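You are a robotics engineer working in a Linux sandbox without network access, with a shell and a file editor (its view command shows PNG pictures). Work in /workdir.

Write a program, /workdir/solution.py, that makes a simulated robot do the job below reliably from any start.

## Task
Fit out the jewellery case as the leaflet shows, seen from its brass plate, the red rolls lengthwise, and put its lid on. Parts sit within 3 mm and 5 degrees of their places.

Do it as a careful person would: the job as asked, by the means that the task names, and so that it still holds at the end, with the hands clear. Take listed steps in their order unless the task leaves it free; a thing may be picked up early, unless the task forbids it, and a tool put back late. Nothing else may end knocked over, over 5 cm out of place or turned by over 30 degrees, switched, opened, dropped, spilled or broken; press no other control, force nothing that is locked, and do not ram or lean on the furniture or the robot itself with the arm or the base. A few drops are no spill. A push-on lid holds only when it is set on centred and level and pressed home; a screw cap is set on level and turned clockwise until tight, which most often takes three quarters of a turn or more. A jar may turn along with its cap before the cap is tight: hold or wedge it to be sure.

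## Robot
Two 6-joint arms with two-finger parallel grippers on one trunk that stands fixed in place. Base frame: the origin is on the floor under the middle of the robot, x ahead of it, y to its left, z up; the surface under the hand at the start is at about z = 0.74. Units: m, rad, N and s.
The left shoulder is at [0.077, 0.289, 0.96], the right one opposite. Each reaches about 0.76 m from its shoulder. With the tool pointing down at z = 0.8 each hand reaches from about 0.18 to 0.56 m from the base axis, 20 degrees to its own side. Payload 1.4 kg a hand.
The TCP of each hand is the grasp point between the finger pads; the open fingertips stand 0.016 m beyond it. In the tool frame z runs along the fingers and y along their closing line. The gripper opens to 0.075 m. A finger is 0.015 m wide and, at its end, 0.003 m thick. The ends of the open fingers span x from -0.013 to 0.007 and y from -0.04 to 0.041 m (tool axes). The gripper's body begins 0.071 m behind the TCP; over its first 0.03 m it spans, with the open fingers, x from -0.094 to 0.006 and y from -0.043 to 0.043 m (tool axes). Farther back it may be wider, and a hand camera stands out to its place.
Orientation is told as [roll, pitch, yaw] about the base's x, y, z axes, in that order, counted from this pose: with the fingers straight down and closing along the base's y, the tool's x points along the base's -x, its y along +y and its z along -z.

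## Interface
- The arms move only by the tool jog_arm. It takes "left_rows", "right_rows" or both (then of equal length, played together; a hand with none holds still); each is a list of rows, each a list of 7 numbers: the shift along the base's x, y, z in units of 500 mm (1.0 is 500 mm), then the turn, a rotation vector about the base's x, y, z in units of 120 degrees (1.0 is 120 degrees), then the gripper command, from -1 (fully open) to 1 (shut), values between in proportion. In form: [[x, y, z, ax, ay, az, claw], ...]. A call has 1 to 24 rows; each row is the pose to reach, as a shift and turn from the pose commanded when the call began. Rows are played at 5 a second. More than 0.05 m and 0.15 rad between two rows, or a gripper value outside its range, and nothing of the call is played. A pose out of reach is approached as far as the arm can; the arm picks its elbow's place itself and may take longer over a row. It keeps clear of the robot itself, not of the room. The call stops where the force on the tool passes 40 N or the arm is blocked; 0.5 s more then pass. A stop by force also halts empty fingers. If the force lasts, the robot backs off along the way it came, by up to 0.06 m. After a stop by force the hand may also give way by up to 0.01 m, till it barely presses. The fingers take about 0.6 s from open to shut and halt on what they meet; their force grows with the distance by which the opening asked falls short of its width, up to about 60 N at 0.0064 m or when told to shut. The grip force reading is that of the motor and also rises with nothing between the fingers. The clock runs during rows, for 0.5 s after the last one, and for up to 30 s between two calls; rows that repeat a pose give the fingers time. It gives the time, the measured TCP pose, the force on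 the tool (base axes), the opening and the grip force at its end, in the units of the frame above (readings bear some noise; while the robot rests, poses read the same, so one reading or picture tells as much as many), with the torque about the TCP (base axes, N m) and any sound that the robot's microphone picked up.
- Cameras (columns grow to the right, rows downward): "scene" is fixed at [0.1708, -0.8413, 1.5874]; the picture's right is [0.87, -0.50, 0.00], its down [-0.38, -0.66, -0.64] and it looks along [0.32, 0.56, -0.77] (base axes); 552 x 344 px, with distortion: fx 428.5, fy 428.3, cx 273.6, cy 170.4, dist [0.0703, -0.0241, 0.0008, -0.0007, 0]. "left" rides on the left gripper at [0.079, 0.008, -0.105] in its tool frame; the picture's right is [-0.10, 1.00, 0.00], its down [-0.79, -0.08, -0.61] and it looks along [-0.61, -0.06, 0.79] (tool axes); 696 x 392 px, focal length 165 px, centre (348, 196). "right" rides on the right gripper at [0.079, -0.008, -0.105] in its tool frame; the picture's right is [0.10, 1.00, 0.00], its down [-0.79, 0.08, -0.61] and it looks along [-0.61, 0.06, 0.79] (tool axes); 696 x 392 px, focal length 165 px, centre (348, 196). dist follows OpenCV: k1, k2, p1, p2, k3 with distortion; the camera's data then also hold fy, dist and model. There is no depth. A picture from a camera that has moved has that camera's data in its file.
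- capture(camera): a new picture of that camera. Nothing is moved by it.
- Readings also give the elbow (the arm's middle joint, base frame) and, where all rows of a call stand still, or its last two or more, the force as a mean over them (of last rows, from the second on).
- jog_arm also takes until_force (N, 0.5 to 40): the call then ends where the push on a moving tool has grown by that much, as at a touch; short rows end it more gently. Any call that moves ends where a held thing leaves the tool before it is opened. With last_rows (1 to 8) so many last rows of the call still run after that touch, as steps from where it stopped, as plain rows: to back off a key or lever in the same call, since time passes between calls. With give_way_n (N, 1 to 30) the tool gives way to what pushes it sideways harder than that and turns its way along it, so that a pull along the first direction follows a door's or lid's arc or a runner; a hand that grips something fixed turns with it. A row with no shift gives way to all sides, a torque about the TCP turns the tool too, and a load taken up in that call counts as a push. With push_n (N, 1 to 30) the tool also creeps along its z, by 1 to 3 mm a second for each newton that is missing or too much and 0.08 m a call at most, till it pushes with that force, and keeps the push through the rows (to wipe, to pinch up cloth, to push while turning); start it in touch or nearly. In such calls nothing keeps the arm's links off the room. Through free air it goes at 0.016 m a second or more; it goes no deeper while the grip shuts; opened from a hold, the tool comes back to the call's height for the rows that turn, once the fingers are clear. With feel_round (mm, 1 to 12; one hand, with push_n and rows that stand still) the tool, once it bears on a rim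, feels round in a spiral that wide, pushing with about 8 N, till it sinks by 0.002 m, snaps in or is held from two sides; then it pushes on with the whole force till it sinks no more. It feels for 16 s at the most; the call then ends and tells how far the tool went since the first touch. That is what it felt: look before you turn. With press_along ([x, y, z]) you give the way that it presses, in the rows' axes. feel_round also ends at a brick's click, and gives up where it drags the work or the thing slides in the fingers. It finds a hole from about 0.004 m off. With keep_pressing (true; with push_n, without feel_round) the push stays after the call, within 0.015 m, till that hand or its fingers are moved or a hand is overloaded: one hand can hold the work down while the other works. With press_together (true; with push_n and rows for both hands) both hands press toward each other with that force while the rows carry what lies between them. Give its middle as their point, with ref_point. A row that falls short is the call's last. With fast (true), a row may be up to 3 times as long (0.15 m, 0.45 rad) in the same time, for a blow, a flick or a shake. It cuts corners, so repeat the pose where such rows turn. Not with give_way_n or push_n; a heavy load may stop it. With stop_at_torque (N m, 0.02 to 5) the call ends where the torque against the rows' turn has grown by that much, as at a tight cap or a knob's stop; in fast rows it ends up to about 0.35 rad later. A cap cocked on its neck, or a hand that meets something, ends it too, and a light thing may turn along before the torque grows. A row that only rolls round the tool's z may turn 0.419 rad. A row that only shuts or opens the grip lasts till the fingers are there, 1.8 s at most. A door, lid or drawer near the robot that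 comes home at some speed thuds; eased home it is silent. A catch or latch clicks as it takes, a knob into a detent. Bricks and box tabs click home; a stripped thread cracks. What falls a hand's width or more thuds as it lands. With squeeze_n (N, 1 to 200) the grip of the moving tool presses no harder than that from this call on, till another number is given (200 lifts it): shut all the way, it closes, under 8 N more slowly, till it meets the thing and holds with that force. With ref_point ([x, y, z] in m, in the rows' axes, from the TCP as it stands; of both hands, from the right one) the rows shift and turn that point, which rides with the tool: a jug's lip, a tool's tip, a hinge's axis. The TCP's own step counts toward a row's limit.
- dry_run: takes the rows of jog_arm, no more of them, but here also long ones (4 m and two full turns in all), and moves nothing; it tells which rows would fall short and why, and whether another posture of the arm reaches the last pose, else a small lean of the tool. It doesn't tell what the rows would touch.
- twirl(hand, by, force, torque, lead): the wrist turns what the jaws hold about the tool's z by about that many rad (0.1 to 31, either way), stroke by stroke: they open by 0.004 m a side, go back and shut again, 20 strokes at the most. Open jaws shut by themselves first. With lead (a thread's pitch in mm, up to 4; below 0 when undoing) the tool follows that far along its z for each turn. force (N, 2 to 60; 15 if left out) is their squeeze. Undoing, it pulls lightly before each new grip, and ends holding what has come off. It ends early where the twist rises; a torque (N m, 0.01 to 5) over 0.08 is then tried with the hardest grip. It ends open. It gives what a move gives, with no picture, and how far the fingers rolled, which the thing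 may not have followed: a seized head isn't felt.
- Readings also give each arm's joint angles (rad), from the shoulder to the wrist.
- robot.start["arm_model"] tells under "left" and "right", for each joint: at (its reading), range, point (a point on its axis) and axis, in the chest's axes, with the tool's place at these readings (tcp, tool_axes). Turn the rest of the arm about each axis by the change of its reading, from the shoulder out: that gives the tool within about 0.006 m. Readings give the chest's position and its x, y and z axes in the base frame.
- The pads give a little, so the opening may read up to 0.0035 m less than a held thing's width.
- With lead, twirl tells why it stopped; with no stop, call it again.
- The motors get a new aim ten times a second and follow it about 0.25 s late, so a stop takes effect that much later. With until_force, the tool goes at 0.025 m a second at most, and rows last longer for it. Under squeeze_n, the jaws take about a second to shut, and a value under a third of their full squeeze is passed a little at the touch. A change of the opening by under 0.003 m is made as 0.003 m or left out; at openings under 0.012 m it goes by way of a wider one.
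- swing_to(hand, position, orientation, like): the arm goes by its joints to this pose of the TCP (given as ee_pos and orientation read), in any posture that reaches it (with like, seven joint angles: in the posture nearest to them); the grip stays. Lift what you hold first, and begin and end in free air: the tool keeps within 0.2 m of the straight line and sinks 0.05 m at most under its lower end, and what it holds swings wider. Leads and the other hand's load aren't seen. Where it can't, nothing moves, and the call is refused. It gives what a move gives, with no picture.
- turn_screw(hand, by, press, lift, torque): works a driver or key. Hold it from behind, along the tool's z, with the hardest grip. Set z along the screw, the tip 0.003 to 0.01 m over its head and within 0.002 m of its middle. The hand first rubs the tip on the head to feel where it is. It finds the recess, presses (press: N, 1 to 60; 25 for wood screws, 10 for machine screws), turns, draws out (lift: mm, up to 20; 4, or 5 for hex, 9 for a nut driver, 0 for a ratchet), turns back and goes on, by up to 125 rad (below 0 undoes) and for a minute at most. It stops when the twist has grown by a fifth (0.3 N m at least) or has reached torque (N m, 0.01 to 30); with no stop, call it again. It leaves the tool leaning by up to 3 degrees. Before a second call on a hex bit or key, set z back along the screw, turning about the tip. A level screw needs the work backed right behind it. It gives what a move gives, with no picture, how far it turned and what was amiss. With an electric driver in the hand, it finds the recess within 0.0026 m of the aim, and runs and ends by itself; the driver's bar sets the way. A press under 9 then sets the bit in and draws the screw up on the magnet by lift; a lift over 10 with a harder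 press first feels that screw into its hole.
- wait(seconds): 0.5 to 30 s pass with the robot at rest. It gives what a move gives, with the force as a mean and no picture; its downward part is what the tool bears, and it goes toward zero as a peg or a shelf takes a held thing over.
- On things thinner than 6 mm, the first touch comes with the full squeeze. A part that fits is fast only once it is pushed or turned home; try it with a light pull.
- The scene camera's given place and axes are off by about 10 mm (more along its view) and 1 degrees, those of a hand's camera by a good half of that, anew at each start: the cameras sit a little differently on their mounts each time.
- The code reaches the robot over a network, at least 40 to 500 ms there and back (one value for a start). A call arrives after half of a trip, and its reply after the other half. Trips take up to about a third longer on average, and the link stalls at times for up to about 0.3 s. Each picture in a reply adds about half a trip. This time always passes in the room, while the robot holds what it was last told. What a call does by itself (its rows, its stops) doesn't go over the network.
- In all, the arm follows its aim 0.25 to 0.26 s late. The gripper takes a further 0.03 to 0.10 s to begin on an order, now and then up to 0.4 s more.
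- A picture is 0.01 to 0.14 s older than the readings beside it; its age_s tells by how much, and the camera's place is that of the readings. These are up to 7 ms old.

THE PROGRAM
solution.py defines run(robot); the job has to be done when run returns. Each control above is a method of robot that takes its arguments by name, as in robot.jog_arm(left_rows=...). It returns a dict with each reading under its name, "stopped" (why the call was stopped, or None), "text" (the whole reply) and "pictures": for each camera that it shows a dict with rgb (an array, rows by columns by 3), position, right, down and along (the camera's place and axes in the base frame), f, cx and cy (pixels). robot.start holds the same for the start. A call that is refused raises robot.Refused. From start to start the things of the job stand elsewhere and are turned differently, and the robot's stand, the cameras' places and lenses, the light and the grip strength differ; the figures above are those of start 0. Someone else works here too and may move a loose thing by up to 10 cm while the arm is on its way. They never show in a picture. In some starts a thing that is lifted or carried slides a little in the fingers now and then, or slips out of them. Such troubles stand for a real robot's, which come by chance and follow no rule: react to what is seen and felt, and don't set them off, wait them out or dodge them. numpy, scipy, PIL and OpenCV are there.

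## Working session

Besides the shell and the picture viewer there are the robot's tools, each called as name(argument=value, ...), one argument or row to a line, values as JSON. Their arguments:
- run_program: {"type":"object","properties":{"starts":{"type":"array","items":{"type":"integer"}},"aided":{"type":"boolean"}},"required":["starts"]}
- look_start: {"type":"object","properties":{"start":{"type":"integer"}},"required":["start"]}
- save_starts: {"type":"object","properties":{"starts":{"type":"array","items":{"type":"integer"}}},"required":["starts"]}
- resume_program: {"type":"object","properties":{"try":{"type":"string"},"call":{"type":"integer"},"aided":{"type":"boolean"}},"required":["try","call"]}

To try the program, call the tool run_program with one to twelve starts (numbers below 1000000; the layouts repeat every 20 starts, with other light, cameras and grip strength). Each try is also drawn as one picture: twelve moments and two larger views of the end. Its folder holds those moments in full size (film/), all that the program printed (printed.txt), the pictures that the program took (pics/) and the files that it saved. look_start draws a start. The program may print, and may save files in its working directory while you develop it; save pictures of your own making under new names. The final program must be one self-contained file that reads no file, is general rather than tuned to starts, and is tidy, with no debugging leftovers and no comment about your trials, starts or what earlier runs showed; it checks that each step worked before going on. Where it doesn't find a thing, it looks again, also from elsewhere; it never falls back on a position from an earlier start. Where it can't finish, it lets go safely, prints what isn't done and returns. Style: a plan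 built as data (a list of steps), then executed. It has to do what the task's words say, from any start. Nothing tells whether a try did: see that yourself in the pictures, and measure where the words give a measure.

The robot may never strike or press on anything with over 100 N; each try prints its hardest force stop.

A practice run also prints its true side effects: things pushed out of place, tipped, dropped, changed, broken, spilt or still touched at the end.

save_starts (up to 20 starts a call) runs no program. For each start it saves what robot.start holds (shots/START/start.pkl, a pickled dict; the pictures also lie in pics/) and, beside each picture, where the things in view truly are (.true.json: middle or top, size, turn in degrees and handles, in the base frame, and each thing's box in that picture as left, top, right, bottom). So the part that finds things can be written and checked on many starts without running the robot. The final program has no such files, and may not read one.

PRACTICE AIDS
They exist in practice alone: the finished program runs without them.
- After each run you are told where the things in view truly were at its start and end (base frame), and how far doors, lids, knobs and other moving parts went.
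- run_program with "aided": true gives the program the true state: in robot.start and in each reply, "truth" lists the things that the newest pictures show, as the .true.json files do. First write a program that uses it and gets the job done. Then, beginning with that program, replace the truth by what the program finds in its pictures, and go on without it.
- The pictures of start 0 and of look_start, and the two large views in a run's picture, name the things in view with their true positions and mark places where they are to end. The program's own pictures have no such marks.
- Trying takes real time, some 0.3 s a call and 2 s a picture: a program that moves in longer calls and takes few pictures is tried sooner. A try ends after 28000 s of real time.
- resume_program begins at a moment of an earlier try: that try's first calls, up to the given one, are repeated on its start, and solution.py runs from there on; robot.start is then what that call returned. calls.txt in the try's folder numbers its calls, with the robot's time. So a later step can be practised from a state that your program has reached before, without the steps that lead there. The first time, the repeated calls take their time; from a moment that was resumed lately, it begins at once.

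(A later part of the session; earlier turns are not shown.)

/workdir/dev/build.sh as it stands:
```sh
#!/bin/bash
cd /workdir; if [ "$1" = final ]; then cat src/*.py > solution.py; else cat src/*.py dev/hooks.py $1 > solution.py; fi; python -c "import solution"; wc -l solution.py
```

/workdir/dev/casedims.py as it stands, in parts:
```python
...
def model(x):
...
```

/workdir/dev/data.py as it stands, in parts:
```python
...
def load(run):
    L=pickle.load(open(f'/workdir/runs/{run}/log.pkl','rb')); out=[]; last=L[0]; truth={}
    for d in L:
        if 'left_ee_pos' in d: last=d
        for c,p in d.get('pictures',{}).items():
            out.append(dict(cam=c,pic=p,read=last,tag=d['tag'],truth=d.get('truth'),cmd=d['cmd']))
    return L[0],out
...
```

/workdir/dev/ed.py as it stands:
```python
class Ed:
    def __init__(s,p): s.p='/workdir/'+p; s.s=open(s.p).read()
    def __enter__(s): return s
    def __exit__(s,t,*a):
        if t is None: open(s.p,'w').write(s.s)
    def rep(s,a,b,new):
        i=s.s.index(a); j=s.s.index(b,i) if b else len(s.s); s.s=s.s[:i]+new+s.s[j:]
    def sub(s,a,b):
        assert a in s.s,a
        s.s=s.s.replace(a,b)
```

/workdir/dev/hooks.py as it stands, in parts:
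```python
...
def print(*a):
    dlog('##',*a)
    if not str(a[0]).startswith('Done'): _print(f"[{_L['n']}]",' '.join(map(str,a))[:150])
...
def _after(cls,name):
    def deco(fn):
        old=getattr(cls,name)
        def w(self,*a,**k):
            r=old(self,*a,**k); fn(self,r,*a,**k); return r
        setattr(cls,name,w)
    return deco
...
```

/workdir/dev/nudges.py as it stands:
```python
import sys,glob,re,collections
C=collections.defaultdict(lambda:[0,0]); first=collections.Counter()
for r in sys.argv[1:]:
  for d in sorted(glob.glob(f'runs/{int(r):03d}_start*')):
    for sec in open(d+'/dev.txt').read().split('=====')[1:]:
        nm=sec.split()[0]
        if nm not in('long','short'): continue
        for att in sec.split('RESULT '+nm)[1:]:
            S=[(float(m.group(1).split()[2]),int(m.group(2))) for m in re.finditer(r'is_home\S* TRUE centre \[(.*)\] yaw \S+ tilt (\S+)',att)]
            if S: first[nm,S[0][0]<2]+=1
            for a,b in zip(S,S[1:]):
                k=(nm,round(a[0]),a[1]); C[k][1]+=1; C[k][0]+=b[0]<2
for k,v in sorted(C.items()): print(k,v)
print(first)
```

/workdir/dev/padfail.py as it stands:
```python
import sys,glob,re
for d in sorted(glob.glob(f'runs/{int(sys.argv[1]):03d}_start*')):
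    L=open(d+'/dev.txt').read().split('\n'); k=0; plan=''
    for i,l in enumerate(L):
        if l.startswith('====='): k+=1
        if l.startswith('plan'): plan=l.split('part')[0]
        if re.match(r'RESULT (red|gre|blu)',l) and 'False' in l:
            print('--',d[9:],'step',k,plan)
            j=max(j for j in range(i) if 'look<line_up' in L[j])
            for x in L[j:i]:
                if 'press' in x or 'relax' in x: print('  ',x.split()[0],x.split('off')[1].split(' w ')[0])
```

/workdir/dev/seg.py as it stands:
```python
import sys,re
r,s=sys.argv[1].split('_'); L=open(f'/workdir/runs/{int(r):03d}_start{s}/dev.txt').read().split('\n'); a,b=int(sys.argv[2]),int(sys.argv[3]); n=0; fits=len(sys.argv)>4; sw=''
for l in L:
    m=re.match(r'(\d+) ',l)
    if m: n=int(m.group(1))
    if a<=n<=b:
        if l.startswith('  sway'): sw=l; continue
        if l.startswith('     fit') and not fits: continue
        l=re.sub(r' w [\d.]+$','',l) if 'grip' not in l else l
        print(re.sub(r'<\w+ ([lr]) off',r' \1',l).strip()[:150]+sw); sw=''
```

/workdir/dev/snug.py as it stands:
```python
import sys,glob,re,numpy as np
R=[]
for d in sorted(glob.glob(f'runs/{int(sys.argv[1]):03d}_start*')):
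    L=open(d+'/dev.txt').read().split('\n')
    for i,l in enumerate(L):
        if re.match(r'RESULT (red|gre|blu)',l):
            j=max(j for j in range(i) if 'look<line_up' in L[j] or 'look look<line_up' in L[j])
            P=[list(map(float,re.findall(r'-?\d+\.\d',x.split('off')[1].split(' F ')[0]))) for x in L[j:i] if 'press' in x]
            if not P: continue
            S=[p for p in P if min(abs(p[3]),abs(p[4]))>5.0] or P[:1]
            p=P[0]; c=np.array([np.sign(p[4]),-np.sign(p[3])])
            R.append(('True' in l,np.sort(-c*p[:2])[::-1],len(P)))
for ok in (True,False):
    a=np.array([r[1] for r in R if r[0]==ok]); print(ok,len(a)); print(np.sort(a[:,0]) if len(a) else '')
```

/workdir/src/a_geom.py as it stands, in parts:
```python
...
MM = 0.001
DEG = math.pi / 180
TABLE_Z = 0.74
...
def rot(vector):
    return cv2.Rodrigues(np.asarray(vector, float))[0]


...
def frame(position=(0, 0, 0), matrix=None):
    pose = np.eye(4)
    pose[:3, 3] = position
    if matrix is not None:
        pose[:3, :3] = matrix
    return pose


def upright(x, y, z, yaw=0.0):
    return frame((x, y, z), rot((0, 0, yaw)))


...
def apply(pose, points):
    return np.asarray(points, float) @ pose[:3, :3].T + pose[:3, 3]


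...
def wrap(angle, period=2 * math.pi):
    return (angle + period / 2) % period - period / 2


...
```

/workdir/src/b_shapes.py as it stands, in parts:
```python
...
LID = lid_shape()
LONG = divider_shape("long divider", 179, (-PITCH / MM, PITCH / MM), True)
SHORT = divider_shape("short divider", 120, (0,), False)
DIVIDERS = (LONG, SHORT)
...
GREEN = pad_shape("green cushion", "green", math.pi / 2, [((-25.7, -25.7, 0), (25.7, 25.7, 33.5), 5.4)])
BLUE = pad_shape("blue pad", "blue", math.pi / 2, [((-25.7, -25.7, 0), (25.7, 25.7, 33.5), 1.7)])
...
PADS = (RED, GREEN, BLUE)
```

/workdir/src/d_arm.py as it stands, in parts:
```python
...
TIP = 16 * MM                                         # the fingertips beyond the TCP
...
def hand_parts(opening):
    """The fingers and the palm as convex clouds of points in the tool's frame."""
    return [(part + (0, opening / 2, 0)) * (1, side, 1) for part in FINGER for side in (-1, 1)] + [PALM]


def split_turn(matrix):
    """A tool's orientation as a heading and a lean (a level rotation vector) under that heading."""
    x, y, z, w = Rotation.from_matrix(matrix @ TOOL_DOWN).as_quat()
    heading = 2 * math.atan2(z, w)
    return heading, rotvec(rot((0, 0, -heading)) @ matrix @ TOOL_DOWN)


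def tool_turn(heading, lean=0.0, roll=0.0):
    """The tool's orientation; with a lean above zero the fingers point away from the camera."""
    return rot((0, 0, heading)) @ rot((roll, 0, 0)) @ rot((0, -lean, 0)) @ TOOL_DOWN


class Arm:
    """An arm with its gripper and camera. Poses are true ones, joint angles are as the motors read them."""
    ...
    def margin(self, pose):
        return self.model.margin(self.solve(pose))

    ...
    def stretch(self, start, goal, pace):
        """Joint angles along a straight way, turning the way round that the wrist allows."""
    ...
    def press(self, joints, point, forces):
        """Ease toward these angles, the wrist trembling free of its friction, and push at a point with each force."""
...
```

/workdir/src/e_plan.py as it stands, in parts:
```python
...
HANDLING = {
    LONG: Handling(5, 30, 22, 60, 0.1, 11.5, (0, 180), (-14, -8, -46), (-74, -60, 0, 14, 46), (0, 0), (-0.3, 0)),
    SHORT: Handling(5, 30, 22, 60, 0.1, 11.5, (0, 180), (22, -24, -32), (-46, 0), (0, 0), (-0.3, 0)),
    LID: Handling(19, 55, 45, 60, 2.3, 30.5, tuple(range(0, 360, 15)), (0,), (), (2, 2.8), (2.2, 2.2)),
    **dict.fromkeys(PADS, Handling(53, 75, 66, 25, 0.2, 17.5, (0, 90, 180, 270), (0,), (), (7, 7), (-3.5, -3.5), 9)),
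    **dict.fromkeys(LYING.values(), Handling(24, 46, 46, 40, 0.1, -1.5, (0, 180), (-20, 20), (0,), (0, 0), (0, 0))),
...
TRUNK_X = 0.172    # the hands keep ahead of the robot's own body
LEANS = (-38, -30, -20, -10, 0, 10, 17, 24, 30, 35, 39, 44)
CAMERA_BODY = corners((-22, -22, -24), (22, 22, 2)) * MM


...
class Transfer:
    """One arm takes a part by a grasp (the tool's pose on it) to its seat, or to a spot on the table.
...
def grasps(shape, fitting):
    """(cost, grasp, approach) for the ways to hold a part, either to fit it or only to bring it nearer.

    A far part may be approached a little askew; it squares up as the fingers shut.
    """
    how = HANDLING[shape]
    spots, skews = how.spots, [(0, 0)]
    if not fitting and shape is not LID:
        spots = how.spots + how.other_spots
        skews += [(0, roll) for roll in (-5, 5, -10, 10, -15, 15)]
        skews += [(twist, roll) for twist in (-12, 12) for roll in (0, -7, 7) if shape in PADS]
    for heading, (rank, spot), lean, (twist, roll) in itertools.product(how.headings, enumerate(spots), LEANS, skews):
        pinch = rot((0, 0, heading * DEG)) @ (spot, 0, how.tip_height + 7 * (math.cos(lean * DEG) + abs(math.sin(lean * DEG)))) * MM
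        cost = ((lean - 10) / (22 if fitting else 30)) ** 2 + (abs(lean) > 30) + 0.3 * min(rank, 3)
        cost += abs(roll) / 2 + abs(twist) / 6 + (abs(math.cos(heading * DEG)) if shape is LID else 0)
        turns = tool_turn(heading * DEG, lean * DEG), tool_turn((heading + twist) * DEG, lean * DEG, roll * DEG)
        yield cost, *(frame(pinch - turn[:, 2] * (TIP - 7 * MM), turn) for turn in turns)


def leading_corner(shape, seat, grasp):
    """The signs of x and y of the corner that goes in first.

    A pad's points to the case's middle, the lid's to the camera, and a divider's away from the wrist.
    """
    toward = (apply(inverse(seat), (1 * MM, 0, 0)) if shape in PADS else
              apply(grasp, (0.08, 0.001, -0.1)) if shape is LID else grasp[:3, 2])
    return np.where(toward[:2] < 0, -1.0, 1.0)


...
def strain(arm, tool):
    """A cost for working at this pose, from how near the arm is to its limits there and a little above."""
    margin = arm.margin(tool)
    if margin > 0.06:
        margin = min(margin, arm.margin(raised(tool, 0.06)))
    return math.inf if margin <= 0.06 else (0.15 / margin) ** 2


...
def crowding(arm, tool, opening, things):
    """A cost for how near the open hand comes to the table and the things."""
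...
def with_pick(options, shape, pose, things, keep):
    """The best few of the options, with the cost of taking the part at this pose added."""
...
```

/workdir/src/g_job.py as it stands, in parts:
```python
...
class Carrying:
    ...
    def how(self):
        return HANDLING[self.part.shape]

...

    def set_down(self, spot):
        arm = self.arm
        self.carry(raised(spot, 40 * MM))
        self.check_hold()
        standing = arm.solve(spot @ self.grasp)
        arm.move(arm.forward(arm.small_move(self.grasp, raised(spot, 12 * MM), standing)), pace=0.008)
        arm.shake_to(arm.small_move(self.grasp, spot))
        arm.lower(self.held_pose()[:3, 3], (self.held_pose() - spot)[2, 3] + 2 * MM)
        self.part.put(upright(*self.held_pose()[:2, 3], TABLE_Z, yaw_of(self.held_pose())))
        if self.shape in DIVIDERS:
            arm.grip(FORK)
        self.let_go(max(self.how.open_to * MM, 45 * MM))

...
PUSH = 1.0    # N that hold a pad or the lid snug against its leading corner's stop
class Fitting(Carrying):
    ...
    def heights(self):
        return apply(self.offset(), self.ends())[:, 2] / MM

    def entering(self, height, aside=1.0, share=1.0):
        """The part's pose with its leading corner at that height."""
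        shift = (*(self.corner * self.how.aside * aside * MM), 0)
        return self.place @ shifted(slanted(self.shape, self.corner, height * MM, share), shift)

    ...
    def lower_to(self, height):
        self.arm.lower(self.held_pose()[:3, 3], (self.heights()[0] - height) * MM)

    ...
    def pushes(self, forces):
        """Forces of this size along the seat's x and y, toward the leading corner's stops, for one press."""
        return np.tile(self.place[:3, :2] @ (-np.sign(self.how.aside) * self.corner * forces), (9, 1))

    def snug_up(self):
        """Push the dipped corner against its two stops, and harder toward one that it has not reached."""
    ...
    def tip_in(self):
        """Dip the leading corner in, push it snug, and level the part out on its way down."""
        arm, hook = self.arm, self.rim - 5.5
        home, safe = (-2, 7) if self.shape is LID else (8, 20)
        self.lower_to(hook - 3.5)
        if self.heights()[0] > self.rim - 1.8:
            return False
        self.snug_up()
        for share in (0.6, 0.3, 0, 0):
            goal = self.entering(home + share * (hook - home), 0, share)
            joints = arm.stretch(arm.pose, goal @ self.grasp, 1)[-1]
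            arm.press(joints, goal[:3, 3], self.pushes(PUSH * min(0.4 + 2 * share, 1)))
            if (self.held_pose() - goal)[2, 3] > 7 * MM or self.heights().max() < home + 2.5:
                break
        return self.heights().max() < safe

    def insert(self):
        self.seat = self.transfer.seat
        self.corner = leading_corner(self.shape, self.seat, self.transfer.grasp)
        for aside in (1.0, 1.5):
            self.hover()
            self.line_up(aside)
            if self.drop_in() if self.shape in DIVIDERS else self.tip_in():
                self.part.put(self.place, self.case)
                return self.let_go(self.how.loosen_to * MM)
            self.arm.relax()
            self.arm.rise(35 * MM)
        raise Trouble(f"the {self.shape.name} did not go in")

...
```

```bash
cd /workdir; python dev/seg.py 20_47 205 222 | cut -c1-200; echo; python dev/seg.py 20_38 30 46 | cut -c1-200; python dev/snug.py 20; python dev/padfail.py 20
```

```text
205 press r [1.9 -2.4 25.6 | 5.6 6.1 -0.1] h 20.2 31.0 F [0 1 1]
206 press r [0.5 -0.7 18.0 | 3.9 4.1 0.3] h 14.3 21.8 F [4 2 0]
207 press r [0.5 -0.7 13.1 | 1.8 2.1 0.4] h 11.3 14.9 F [4 3 0]
208 press r [-1.0 -0.3 6.4 | 0.1 0.0 0.4] h 6.3 6.5 F [ 4  1 -3]
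RESULT red p True  h 6.3 6.5
209 relax r [-1.1 -0.3 6.1 | 0.1 0.1 0.4] h 6.0 6.2 F [2 0 0]
210 grip r [-0.9 -0.8 6.1 | 0.1 0.2 0.3] h 6.0 6.3 F [-1 -1 -1] w 65.9
211 rise<let_go r tip [-1.1 -0.9 88.3] F [-1 -1 -2]
212 look is_home<comes_home TRUE centre [ 0.4 -0.   0.7] yaw 0 tilt 0
settle case [511.9 -162.3 740.6 | -0.1 -0.1 -14.9] None
RESULT out True [0.0 0.0 0.0 | 0.0 0.0 0.0]
## Done: fit the red pad, back left
===== red pad cpu 32
plan left cost 8.6 lean [-11.  -43.5] head -86 part [678.2 110.7 740.2 | 0.1 0.1 112.6] spot [365.6 -0.5 740.0 | 0.0 0.0 112.5]
213 park<approach r [238.7 -519.0 957.9 | -0.2 0.3 -34.7] F [-2  1 -2]
215 approach<attempt l tip [-3.  -5.9 84.6] F [-3  0  0]
216 look approach<attempt TRUE centre [108.8 337.9  -6.3] yaw -54 tilt 0
settle red pad [769.6 154.7 739.8 | 0.5 0.3 111.7] None
## Trying again: no hand can bring the red pad to its place
217 relax<let_go l tip [-10.1  94.8  85.5] F [ 0 -1  0]
218 grip<let_go l tip [-10.3  94.8  85.6] F [-2  1 -1] w 74.8
219 rise<let_go l tip [-12.1  93.5 132.2] F [ 0 -1  0]
221 look_from<find_again l tip [ 39.2  69.5 118.5] F [-7  2  0]
222 look look_from<find_again TRUE centre [108.8 337.9  -6.3] yaw -54 tilt 0

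30 approach<attempt r tip [43.   0.5 63.1] F [-4  0  0]
31 look approach<attempt TRUE centre [ -19.6 -307.7   -1.3] yaw 86 tilt 0
settle rack [569.8 29.6 742.6 | 0.3 0.5 -102.8] None
settle long divider [609.0 22.3 747.0 | 0.5 0.8 -102.7] rack
32 take<attempt r tip [44.8 -4.9 29. ] F [-3 -2 -1]
33 shake_to<take r tip [42.6 -3.4 32.1] F [3 1 1]
34 take<attempt r tip [43.8 -4.  11. ] F [-2  0  0]
35 lower<take r tip [42.  -1.6 15.8] F [ 1  0 -1]
36 lower<take r tip [42.  -1.4 16. ] F [ 2  1 -1]
37 lower<take r tip [40.   0.  22.3] F [ 4  1 -2]
38 relax<lower r tip [40.2 -0.3 21. ] F [0 0 0]
39 lower<take r tip [42.5 -4.1  6.5] F [-8 -3  2]
40 relax<lower r tip [42.6 -3.8  6.7] F [-5 -1  0]
41 take<attempt r tip [39.9  2.4 10.1] F [-6 -2  0]
42 grip<take r tip [39.3  3.8 13.5] F [-4  0  0] w 17.3
## Trying again: the fingers shut to 17 mm on the long divider
43 relax<let_go r tip [38.8  5.6 17.9] F [-5 -1  1]
44 grip<let_go r tip [37.5  7.7 20.9] F [-7 -2  1] w 30.3
45 rise<let_go r tip [35.2  9.6 78.6] F [4 2 0]
True 57
[-3.1 -3.  -2.3 -2.3 -2.2 -2.2 -2.2 -2.  -2.  -2.  -1.9 -1.9 -1.8 -1.8
 -1.7 -1.7 -1.6 -1.5 -1.5 -1.4 -1.4 -1.4 -1.3 -1.2 -1.2 -1.1 -1.1 -1.
 -0.9 -0.8 -0.7 -0.7 -0.6 -0.5 -0.3 -0.2 -0.1  0.4  0.5  0.6  0.7  0.8
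  1.   1.   1.1  1.4  1.5  1.8  2.4  2.8  2.9  3.   3.1  3.1  3.9  4.4
  4.6]
False 5
[0.7 1.2 1.5 2.1 3.7]
-- start38 step 7 plan right cost 2.2 lean [  0. -24.] head 0 
   285  [2.4 3.7 25.3 | 7.0 -10.3 0.2] h 17.3 33.2 F [0 0 0]
   286  [0.7 -1.3 24.2 | 5.9 -9.9 -0.0] h 16.9 31.5 F [2 0 0]
   287  [4.2 -0.0 23.6 | 4.1 -5.0 -0.0] h 19.4 27.8 F [-6 -1  2]
   288  [3.7 0.1 23.2 | 1.9 -2.8 0.2] h 21.0 25.4 F [-8  0  2]
-- start48 step 6 plan right cost 3.9 lean [  0. -44.] head 0 
   236  [1.5 3.8 25.0 | 7.5 -6.7 0.1] h 18.5 31.5 F [0 1 0]
   237  [1.5 -0.5 24.3 | 6.6 -6.6 -0.1] h 18.2 30.4 F [1 1 0]
   238  [0.9 0.6 24.0 | 6.7 -6.5 0.0] h 18.0 30.1 F [0 0 0]
   239  [4.4 -1.1 23.1 | 3.9 -5.0 -0.2] h 18.9 27.2 F [-5 -1  3]
   240  [7.1 -1.3 22.8 | 1.6 -3.7 -0.3] h 20.3 25.2 F [-6 -3  4]
-- start53 step 4 plan right cost 3.5 lean [  0. -39.] head 0 
   175  [1.6 1.8 24.9 | 5.9 -6.2 -0.3] h 19.3 30.4 F [ 0  0 -1]
   176  [1.2 -1.8 24.0 | 5.0 -6.1 -0.3] h 18.9 29.1 F [ 0  0 -1]
   177  [0.4 0.6 23.9 | 5.2 -5.9 0.0] h 18.8 29.1 F [2 0 1]
   178  [4.0 -0.4 23.8 | 4.1 -4.8 -0.1] h 19.7 27.9 F [-5 -2  3]
   179  [9.1 -1.3 23.1 | 1.8 -3.6 -0.3] h 20.6 25.6 F [-6 -2  4]
-- start53 step 4 plan right cost 3.5 lean [  0. -39.] head 0 
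   188  [3.9 4.5 25.1 | 6.8 -7.1 -0.2] h 18.7 31.5 F [ 0 -1 -1]
   189  [3.7 1.3 24.9 | 6.1 -7.0 -0.3] h 18.9 31.0 F [1 1 0]
   190  [3.1 -0.2 24.5 | 6.0 -6.9 -0.4] h 18.6 30.4 F [1 2 0]
   192  [4.9 2.1 28.2 | 6.2 -7.4 -0.2] h 21.9 34.4 F [0 0 0]
   193  [-2.9 1.2 23.3 | 5.9 -5.5 -0.1] h 18.0 28.5 F [0 0 0]
   194  [-0.7 -0.9 22.0 | 3.7 -3.9 -0.2] h 18.5 25.4 F [-5 -2  3]
   195  [0.1 -1.8 21.3 | 1.5 -2.0 -0.2] h 19.6 22.9 F [-7 -2  5]
-- start59 step 4 plan right cost 1.3 lean [  0. -30.] head 0 
   115  [2.9 -2.3 25.6 | -6.4 -5.9 0.1] h 19.9 31.2 F [0 0 0]
   116  [2.1 -0.4 25.0 | -6.0 -5.7 0.1] h 19.6 30.4 F [0 1 0]
   117  [0.4 -2.0 24.6 | -6.0 -5.5 -0.2] h 19.3 30.0 F [0 0 1]
   119  [1.8 -2.5 26.5 | -6.1 -5.8 -0.3] h 21.0 32.0 F [-1  0 -1]
   120  [0.3 3.4 24.9 | -5.1 -5.4 0.1] h 20.1 29.7 F [3 0 0]
   121  [-0.0 1.2 23.9 | -3.8 -4.3 -0.2] h 20.2 27.7 F [-5 -2  4]
   122  [0.6 1.3 23.7 | -1.1 -2.5 -0.2] h 22.0 25.3 F [-6 -1  6]
```

View /workdir/runs/020_start47/film.png

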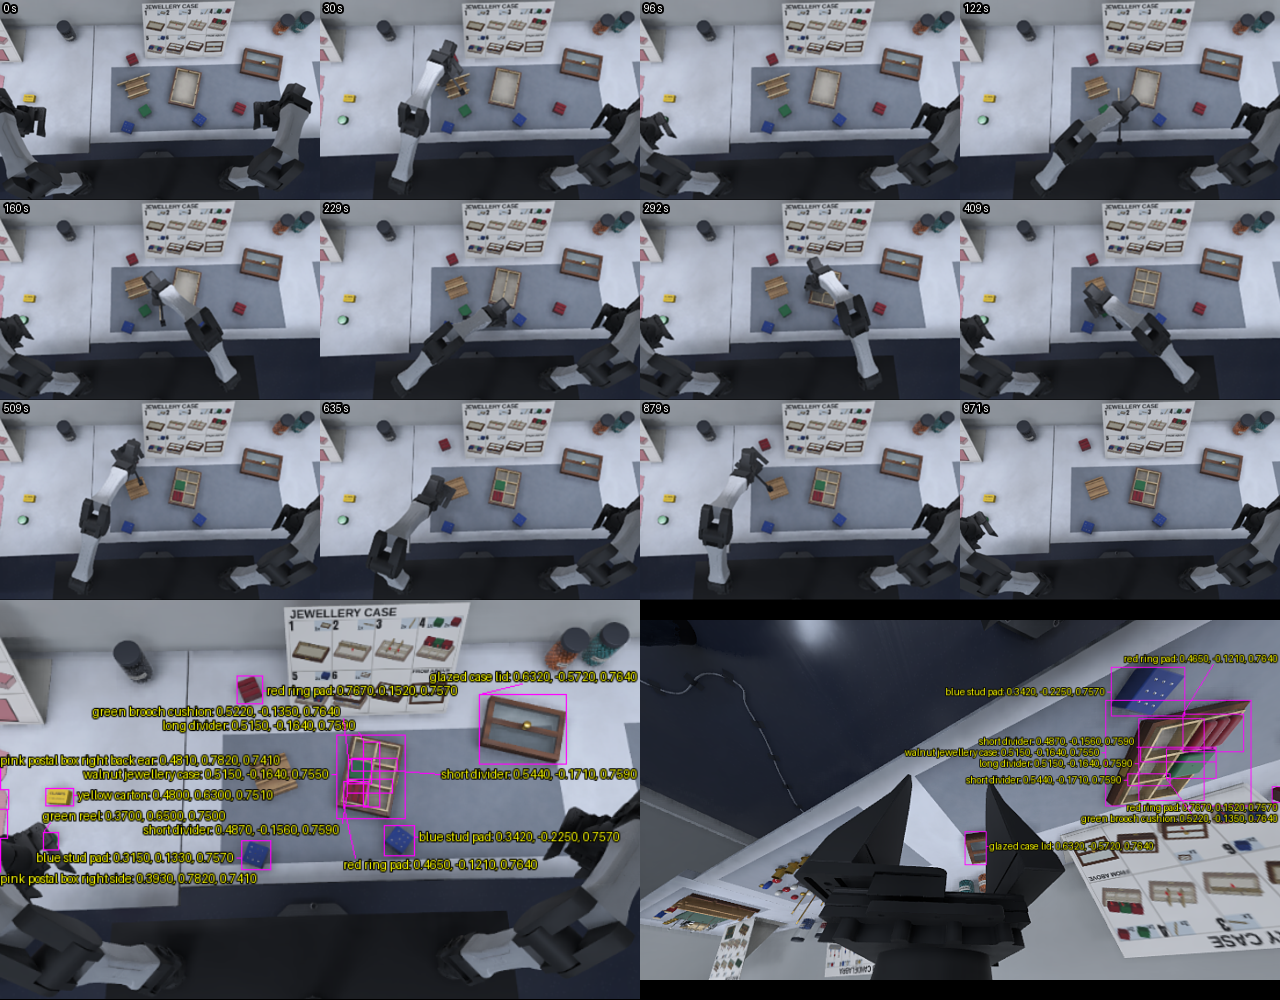

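```bash
cd /workdir; ls shots | head -30 | tr '\n' ' '; cat > dev/reach.py <<'E'
import sys,pickle,types; sys.path.insert(0,'.')
import glob
src=''.join(open(f).read() for f in sorted(glob.glob('src/*.py'))); exec(src)
st=pickle.load(open('shots/7/start.pkl','rb'))
rob=types.SimpleNamespace(start=st); arm=Arm(rob,'left')
np.set_printoptions(precision=3,suppress=True)
print(arm.model.base, arm.model.limits.T, arm.model.links, arm.model.wrist_in_tool)
def best(shape,r,yaw):
    pose=upright(arm.model.base[0]+r,arm.model.base[1],TABLE_Z+(0.005 if shape in DIVIDERS else 0),yaw)
    b=with_pick([Transfer(arm,*w) for w in grasps(shape,False)],shape,pose,[],1)
    return b[0] if b else None
for shape in (BLUE,LID,LONG,SHORT):
    out=[]
    for yaw in (0,15,30,45) if shape in PADS else (0,30,60,90):
        lo,hi=0.5,0.85
        for _ in range(6):
            m=(lo+hi)/2; b=best(shape,m,yaw*DEG)
            if b and crowding(arm,upright(arm.model.base[0]+m,arm.model.base[1],TABLE_Z,yaw*DEG)@b.approach,HANDLING[shape].open_to*MM,[])<9: lo=m
            else: hi=m
        out.append(lo)
    print(shape.name,np.array(out))
for lean in (40,44,48,52,56,60):
    turn=tool_turn(0,lean*DEG)
    low=min((c@turn.T)[:,2].min() for c in hand_parts(0.075)[2:]+[apply(arm.mount,CAMERA_BODY)])
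    r=max(r for r in np.arange(0.5,0.8,0.002) if arm.margin(frame((arm.model.base[0]+r,arm.model.base[1],TABLE_Z+0.033),turn))>0.03)
    print(lean,'lowest under tcp %.0f'%(low*1e3),'reach %.3f'%r)
E
python dev/reach.py
```

```text
0 1 10 11 12 13 14 15 16 17 18 19 2 3 4 5 6 7 8 9 [0.06  0.3   0.919] [[-2.583 -1.536  0.035 -1.536  0.035 -2.059]
 [ 3.019  2.059  3.054  1.536  3.107  2.059]] [array([0.   , 0.264]), array([0.245, 0.06 ]), array([ 0.   , -0.074])] [-0.044 -0.    -0.166]
blue pad [0.664 0.67  0.67  0.659]
lid [0.659 0.659 0.659 0.659]
long divider [0.735 0.735 0.659 0.582]
short divider [0.708 0.708 0.653 0.582]
40 lowest under tcp 5 reach 0.650
44 lowest under tcp -3 reach 0.666
48 lowest under tcp -13 reach 0.680
52 lowest under tcp -22 reach 0.692
56 lowest under tcp -32 reach 0.704
60 lowest under tcp -43 reach 0.716
```

```bash
cd /workdir/dev; python - <<'E'
from ed import Ed
with Ed('src/e_plan.py') as e:
    e.rep('    how = HANDLING[shape]\n    spots, skews','def leading_corner','''    how = HANDLING[shape]
    spots, leans, skews = how.spots, LEANS, [(0, 0)]
    if not fitting:
        spots, leans = spots + how.other_spots, leans + FAR_LEANS
        skews += [(0, roll) for roll in (-5, 5, -10, 10, -15, 15) if shape is not LID]
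        skews += [(twist, roll) for twist in (-12, 12) for roll in (0, -7, 7) if shape in PADS]
    for heading, (rank, spot), lean, (twist, roll) in itertools.product(how.headings, enumerate(spots), leans, skews):
        height = how.tip_height + 7 * (math.cos(lean * DEG) + abs(math.sin(lean * DEG)))
        pinch = rot((0, 0, heading * DEG)) @ (spot, 0, height) * MM
        cost = ((lean - 10) / (22 if fitting else 30)) ** 2 + (abs(lean) > 30) + 2 * (lean in FAR_LEANS)
        cost += (2 if shape in PADS else 0.3) * min(rank, 3) + abs(roll) / 2 + abs(twist) / 6
        cost += abs(math.cos(heading * DEG)) if shape is LID else 0
        turns = tool_turn(heading * DEG, lean * DEG), tool_turn((heading + twist) * DEG, lean * DEG, roll * DEG)
        yield cost, *(frame(pinch - turn[:, 2] * (TIP - 7 * MM), turn) for turn in turns)


''')
    e.sub('LEANS = (-38, -30, -20, -10, 0, 10, 17, 24, 30, 35, 39, 44)\n','''LEANS = (-38, -30, -20, -10, 0, 10, 17, 24, 30, 35, 39, 44)
FAR_LEANS = (48, 52)    # only to fetch a part from the edge of the arm's reach
''')
    e.sub('(0, 90, 180, 270), (0,), (), (7, 7)','(0, 90, 180, 270), (0,), (-16,), (7, 7)')
E
cd ..; python dev/reach.py | sed -n 3,6p
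```

```text
blue pad [0.708 0.713 0.708 0.691]
lid [0.691 0.691 0.691 0.691]
long divider [0.768 0.746 0.664 0.582]
short divider [0.741 0.724 0.659 0.582]
```

```bash
cd /workdir; cat > dev/reach2.py <<'E'
import sys,pickle,types,glob,json; sys.path.insert(0,'.')
src=''.join(open(f).read() for f in sorted(glob.glob('src/*.py'))); exec(src)
st=pickle.load(open('shots/7/start.pkl','rb'))
rob=types.SimpleNamespace(start=st); arms=[Arm(rob,'left'),Arm(rob,'right')]
G={s:sorted(grasps(s,False),key=lambda g:g[0]) for s in (BLUE,LID,LONG,SHORT)}
def ok(shape,pose):
    return any(strain(a,pose@g[2])<math.inf and crowding(a,pose@g[2],HANDLING[shape].open_to*MM,[])<9 for g in G[shape] for a in arms)
tot={}
for s in range(20):
    T={}
    for f in glob.glob(f'shots/{s}/pics/*.true.json'):
        j=json.load(open(f)); j=j if isinstance(j,list) else j.get('things',j)
        for t in j:
            if 'centre' in t: T[(t['name'],tuple(np.round(t['centre'],3)))]=t
    for (n,_),t in T.items():
        shape=LID if 'glazed' in n else LONG if n=='long divider' else SHORT if n=='short divider' else BLUE if 'pad' in n or 'cushion' in n else None
        if not shape: continue
        bad=sum(not ok(shape,upright(t['centre'][0]+d*math.cos(a),t['centre'][1]+d*math.sin(a),0.745 if shape in DIVIDERS else 0.74,t['yaw']*DEG)) for d in (0.06,0.095) for a in np.arange(0,6.28,0.5236))
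        tot.setdefault(shape.name,[]).append(bad/24)
        if bad: print(s,n,np.round(t['centre'][:2],2),bad,end='; ')
print(); print({k:round(np.mean(v),3) for k,v in tot.items()})
E
timeout 550 python dev/reach2.py
```

```text
1 long divider [0.58 0.1 ] 2; 2 long divider [0.56 0.06] 1; 3 long divider [0.61 0.12] 7; 3 short divider [0.57 0.13] 4; 3 red ring pad [ 0.26 -0.2 ] 3; 3 green brooch cushion [0.27 0.09] 3; 4 long divider [0.62 0.1 ] 6; 4 short divider [0.58 0.11] 2; 4 red ring pad [ 0.26 -0.36] 3; 4 blue stud pad [ 0.29 -0.16] 1; 5 red ring pad [ 0.26 -0.02] 1; 5 red ring pad [ 0.26 -0.2 ] 2; 7 red ring pad [0.68 0.11] 6; 7 glazed case lid [ 0.63 -0.57] 4; 10 long divider [0.59 0.02] 3; 11 long divider [0.6  0.03] 4; 11 short divider [0.56 0.04] 2; 14 red ring pad [ 0.26 -0.18] 3; 14 blue stud pad [ 0.28 -0.05] 1; 15 long divider [0.62 0.08] 2; 15 short divider [0.58 0.09] 1; 17 green brooch cushion [0.67 0.17] 2; 17 glazed case lid [ 0.68 -0.47] 6; 18 long divider [0.6  0.04] 2; 18 glazed case lid [ 0.61 -0.64] 8; 
{'long divider': np.float64(0.056), 'short divider': np.float64(0.009), 'blue pad': np.float64(0.01), 'lid': np.float64(0.038)}
```

```bash
cd /workdir/dev; python - <<'E'
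from ed import Ed
with Ed('src/e_plan.py') as e:
    e.sub('''        skews += [(twist, roll) for twist in (-12, 12) for roll in (0, -7, 7) if shape in PADS]
''','''        twists = (-12, 12) if shape in PADS else (-10, 10, -20, 20) if shape in DIVIDERS else ()
        skews += itertools.product(twists, (0, -7, 7))
''')
    e.sub('''        cost += (2 if shape in PADS else 0.3) * min(rank, 3) + abs(roll) / 2 + abs(twist) / 6
''','''        cost += abs(roll) / 2 + (2 * rank + abs(twist) / 6 if shape in PADS else 0.3 * min(rank, 3) + 0.8 * abs(twist))
''')
E
cd ..; timeout 550 python dev/reach2.py | tail -1; ls dev/*.py | tr '\n' ' '
cat > dev/x_far.py <<'E'

_g=grasps
def grasps(shape,fitting):
    for c,g,a in _g(shape,fitting):
        tw=abs(wrap(split_turn(g[:3,:3])[0]-split_turn(a[:3,:3])[0]))/DEG; lean=-split_turn(g[:3,:3])[1][1]/DEG
        if fitting or (shape is LONG and tw>15) or (shape is LID and lean>50) or (shape is GREEN and lean>50 and np.hypot(*apply(g,(0,0,9*MM))[:2])>0.01) or shape not in (LONG,LID,GREEN): yield c,g,a
_pt=plan_transfer; _done=set()
def plan_transfer(arms,part,seat,case,things,area,failed):
    global shunning
    if part.shape in (LONG,LID,GREEN) and part.shape not in _done:
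        old=shunning
        shunning=lambda o,f: [replace(x,cost=x.cost+100*(x.seat is not None)) for x in old(o,f)]
        try: return _pt(arms,part,seat,case,things,area,failed)
        finally: shunning=old
    return _pt(arms,part,seat,case,things,area,failed)
@_after(Carrying,'set_down')
def _(s,r,*a): _done.add(s.shape)
E
bash dev/build.sh dev/x_far.py
```

```text
{'long divider': np.float64(0.04), 'short divider': np.float64(0.005), 'blue pad': np.float64(0.01), 'lid': np.float64(0.038)}
dev/base.py dev/base2.py dev/bias.py dev/bias2.py dev/bias3.py dev/casedims.py dev/col.py dev/collect.py dev/data.py dev/divonly.py dev/drops.py dev/ed.py dev/feas.py dev/fingers.py dev/fork.py dev/forks.py dev/homes.py dev/hooks.py dev/ident.py dev/kcal.py dev/kin0.py dev/lens.py dev/lib.py dev/lidfit.py dev/lidfit2.py dev/lidpress.py dev/mont.py dev/moved.py dev/nudges.py dev/padfail.py dev/plot.py dev/probe_body.py dev/reach.py dev/reach2.py dev/rep.py dev/seg.py dev/show.py dev/snug.py dev/t1.py dev/t10.py dev/t11.py dev/t12.py dev/t13.py dev/t2.py dev/t20.py dev/t21.py dev/t22.py dev/t3.py dev/t4.py dev/t5.py dev/t6.py dev/t7.py dev/t8.py dev/t9.py dev/takes.py dev/vis0.py 1889 solution.py
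```

```bash
cd /workdir/dev; python - <<'E'
from ed import Ed
with Ed('src/e_plan.py') as e:
    e.sub('''        twists = (-12, 12) if shape in PADS else (-10, 10, -20, 20) if shape in DIVIDERS else ()
        skews += itertools.product(twists, (0, -7, 7))
''','''        skews += [(twist, roll) for twist in (-12, 12) for roll in (0, -7, 7) if shape in PADS]
''')
    e.sub('''        cost += abs(roll) / 2 + (2 * rank + abs(twist) / 6 if shape in PADS else 0.3 * min(rank, 3) + 0.8 * abs(twist))
''','''        cost += (2 if shape in PADS else 0.3) * min(rank, 3) + abs(roll) / 2 + abs(twist) / 6
''')
with Ed('dev/x_far.py') as e:
    e.sub('(shape is LONG and tw>15) or ','')
    e.sub('(LONG,LID,GREEN)','(LID,GREEN)')
E
cd ..; bash dev/build.sh dev/x_far.py; python dev/seg.py 20_38 350 384 | cut -c1-150; python dev/nudges.py 20 | tail -25
```

```text
1888 solution.py
351 carry r [2.9 3.1 44.3 | -2.8 2.2 0.1] h 37.1 51.4 F [-2  0 -2]
352 look look<hover TRUE centre [ 2.6  3.4 42.6] yaw -1 tilt 3
353 carry r [89.6 -13.6 81.3 | -3.0 3.8 0.5] h 71.1 91.5 F [ 0  1 -2]
354 look look<hover TRUE centre [ 88.8 -13.8  80.6] yaw 0 tilt 5
settle case [544.7 -281.4 739.4 | 0.2 -0.3 170.9] None
355 carry r [0.4 3.8 46.1 | -2.7 2.4 -0.7] h 38.7 53.5 F [ 0 -1 -2]
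356 line_up r [5.6 2.6 26.2 | -3.0 2.3 0.1] h 18.7 33.7 F [-2  0 -2]
357 shake_to r [-3.6 1.2 31.9 | -3.2 4.4 0.1] h 20.3 43.4 F [-1  0 -3]
358 look look<line_up TRUE centre [-5.1  0.3 30.6] yaw 0 tilt 5
359 shake_to r [-4.8 2.1 33.1 | -3.0 4.7 0.0] h 21.5 44.7 F [-1  0 -3]
360 lower r [3.6 2.8 11.0 | -2.7 2.0 -0.0] h 4.3 17.8 F [-2  0 -1]
361 relax r [3.1 2.9 11.9 | -2.8 2.1 -0.0] h 5.0 18.8 F [ 0  1 -3]
362 press r [1.6 0.6 13.5 | -3.1 2.4 0.2] h 5.4 21.5 F [-2  0 -3]
363 press r [-7.9 -8.2 13.6 | -2.9 2.8 1.0] h 5.2 22.0 F [-5  0  0]
RESULT lid False  h 5.2 22.0
364 relax r [-8.1 -7.9 14.2 | -3.0 2.9 0.9] h 5.7 22.8 F [ 0  0 -2]
365 rise r [-14.9 -8.6 54.5 | -3.1 4.1 0.9] h 43.7 65.4 F [ 1 -1 -2]
366 carry r [1.5 -0.0 42.4 | -2.9 1.9 0.1] h 35.7 49.2 F [ 2  1 -3]
367 look look<hover TRUE centre [ 2.9  1.4 40.6] yaw -1 tilt 2
368 carry r [90.3 -16.7 77.7 | -2.5 1.9 1.0] h 71.3 84.1 F [ 1 -1 -2]
369 look look<hover TRUE centre [ 90.5 -15.1  77.6] yaw 0 tilt 3
settle case [548.6 -279.5 739.7 | 0.1 -0.2 171.6] None
370 carry r [-1.1 4.5 48.4 | -2.7 2.9 -0.5] h 40.0 56.7 F [-1  0 -3]
371 line_up r [6.3 5.2 24.7 | -2.7 2.0 -0.3] h 18.0 31.3 F [ 0  0 -2]
372 shake_to r [-2.3 3.2 30.5 | -3.1 4.1 0.1] h 19.7 41.3 F [ 0 -2 -2]
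373 look look<line_up TRUE centre [-3.5  3.6 29.6] yaw 0 tilt 5
374 shake_to r [-3.5 3.1 32.0 | -3.2 4.2 -0.0] h 20.9 43.2 F [-1  0 -3]
375 lower r [4.7 4.4 10.0 | -3.0 1.6 -0.2] h 3.7 16.4 F [-3  0  0]
376 relax r [4.5 4.7 10.9 | -3.0 1.7 -0.2] h 4.3 17.4 F [ 0  0 -3]
377 press r [0.8 -0.9 14.5 | -4.0 2.6 0.4] h 5.1 23.9 F [-1 -1 -2]
378 press r [-5.2 -6.1 10.8 | -2.9 2.5 0.6] h 3.1 18.6 F [-5 -1 -1]
379 press r [-6.1 -5.8 8.6 | -2.0 1.8 0.3] h 3.0 14.1 F [-6 -1 -1]
RESULT lid False  h 3.0 14.1
380 relax r [-6.2 -4.7 8.9 | -2.0 1.8 0.2] h 3.4 14.4 F [ 0  1 -3]
381 rise r [-10.9 -4.7 49.1 | -2.1 3.0 0.0] h 41.4 56.8 F [ 0  1 -2]
## Trying again: the lid did not go in
382 carry r [28.8 218.9 16.4 | -0.0 -0.4 8.4] h 17.0 15.9 F [-2  1 -2]
383 look check_hold<set_down TRUE centre [ 33.2 221.7  13.6] yaw 8 tilt 2
384 set_down r [26.0 219.9 -8.9 | 0.5 0.3 8.5] h -8.7 -9.2 F [-1  1 -2]
('long', 9, 5) [5, 6]
('short', 13, 4) [5, 10]
Counter({('short', True): 19, ('long', True): 7, ('short', False): 7, ('long', False): 5})
```

```bash
cd /workdir/dev; python - <<'E'
from ed import Ed
with Ed('src/g_job.py') as e:
    e.rep('        self.lower_to(hook - 3.5)\n        if self.heights()[0] > self.rim - 1.8','    def insert(self):','''        self.lower_to(hook - 3.5)
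        if self.heights()[0] > hook:
            self.lower_to(hook - 3.5)
        if self.heights()[0] > self.rim - 1.8:
            return False
        self.snug_up()
        for share in (0.6, 0.3, 0, 0):
            height = home + share * (hook - home)
            goal = self.entering(height, 0, share)
            joints = arm.stretch(arm.pose, goal @ self.grasp, 1)[-1]
            arm.press(joints, goal[:3, 3], self.pushes(PUSH * min(0.4 + 2 * share, 1)))
            if self.heights()[0] > height + 7 or self.heights().max() < home + 2.5:
                break
        return self.heights().max() < safe

''')
E
cd ..; bash dev/build.sh dev/x_far.py
```

```text
1891 solution.py
```

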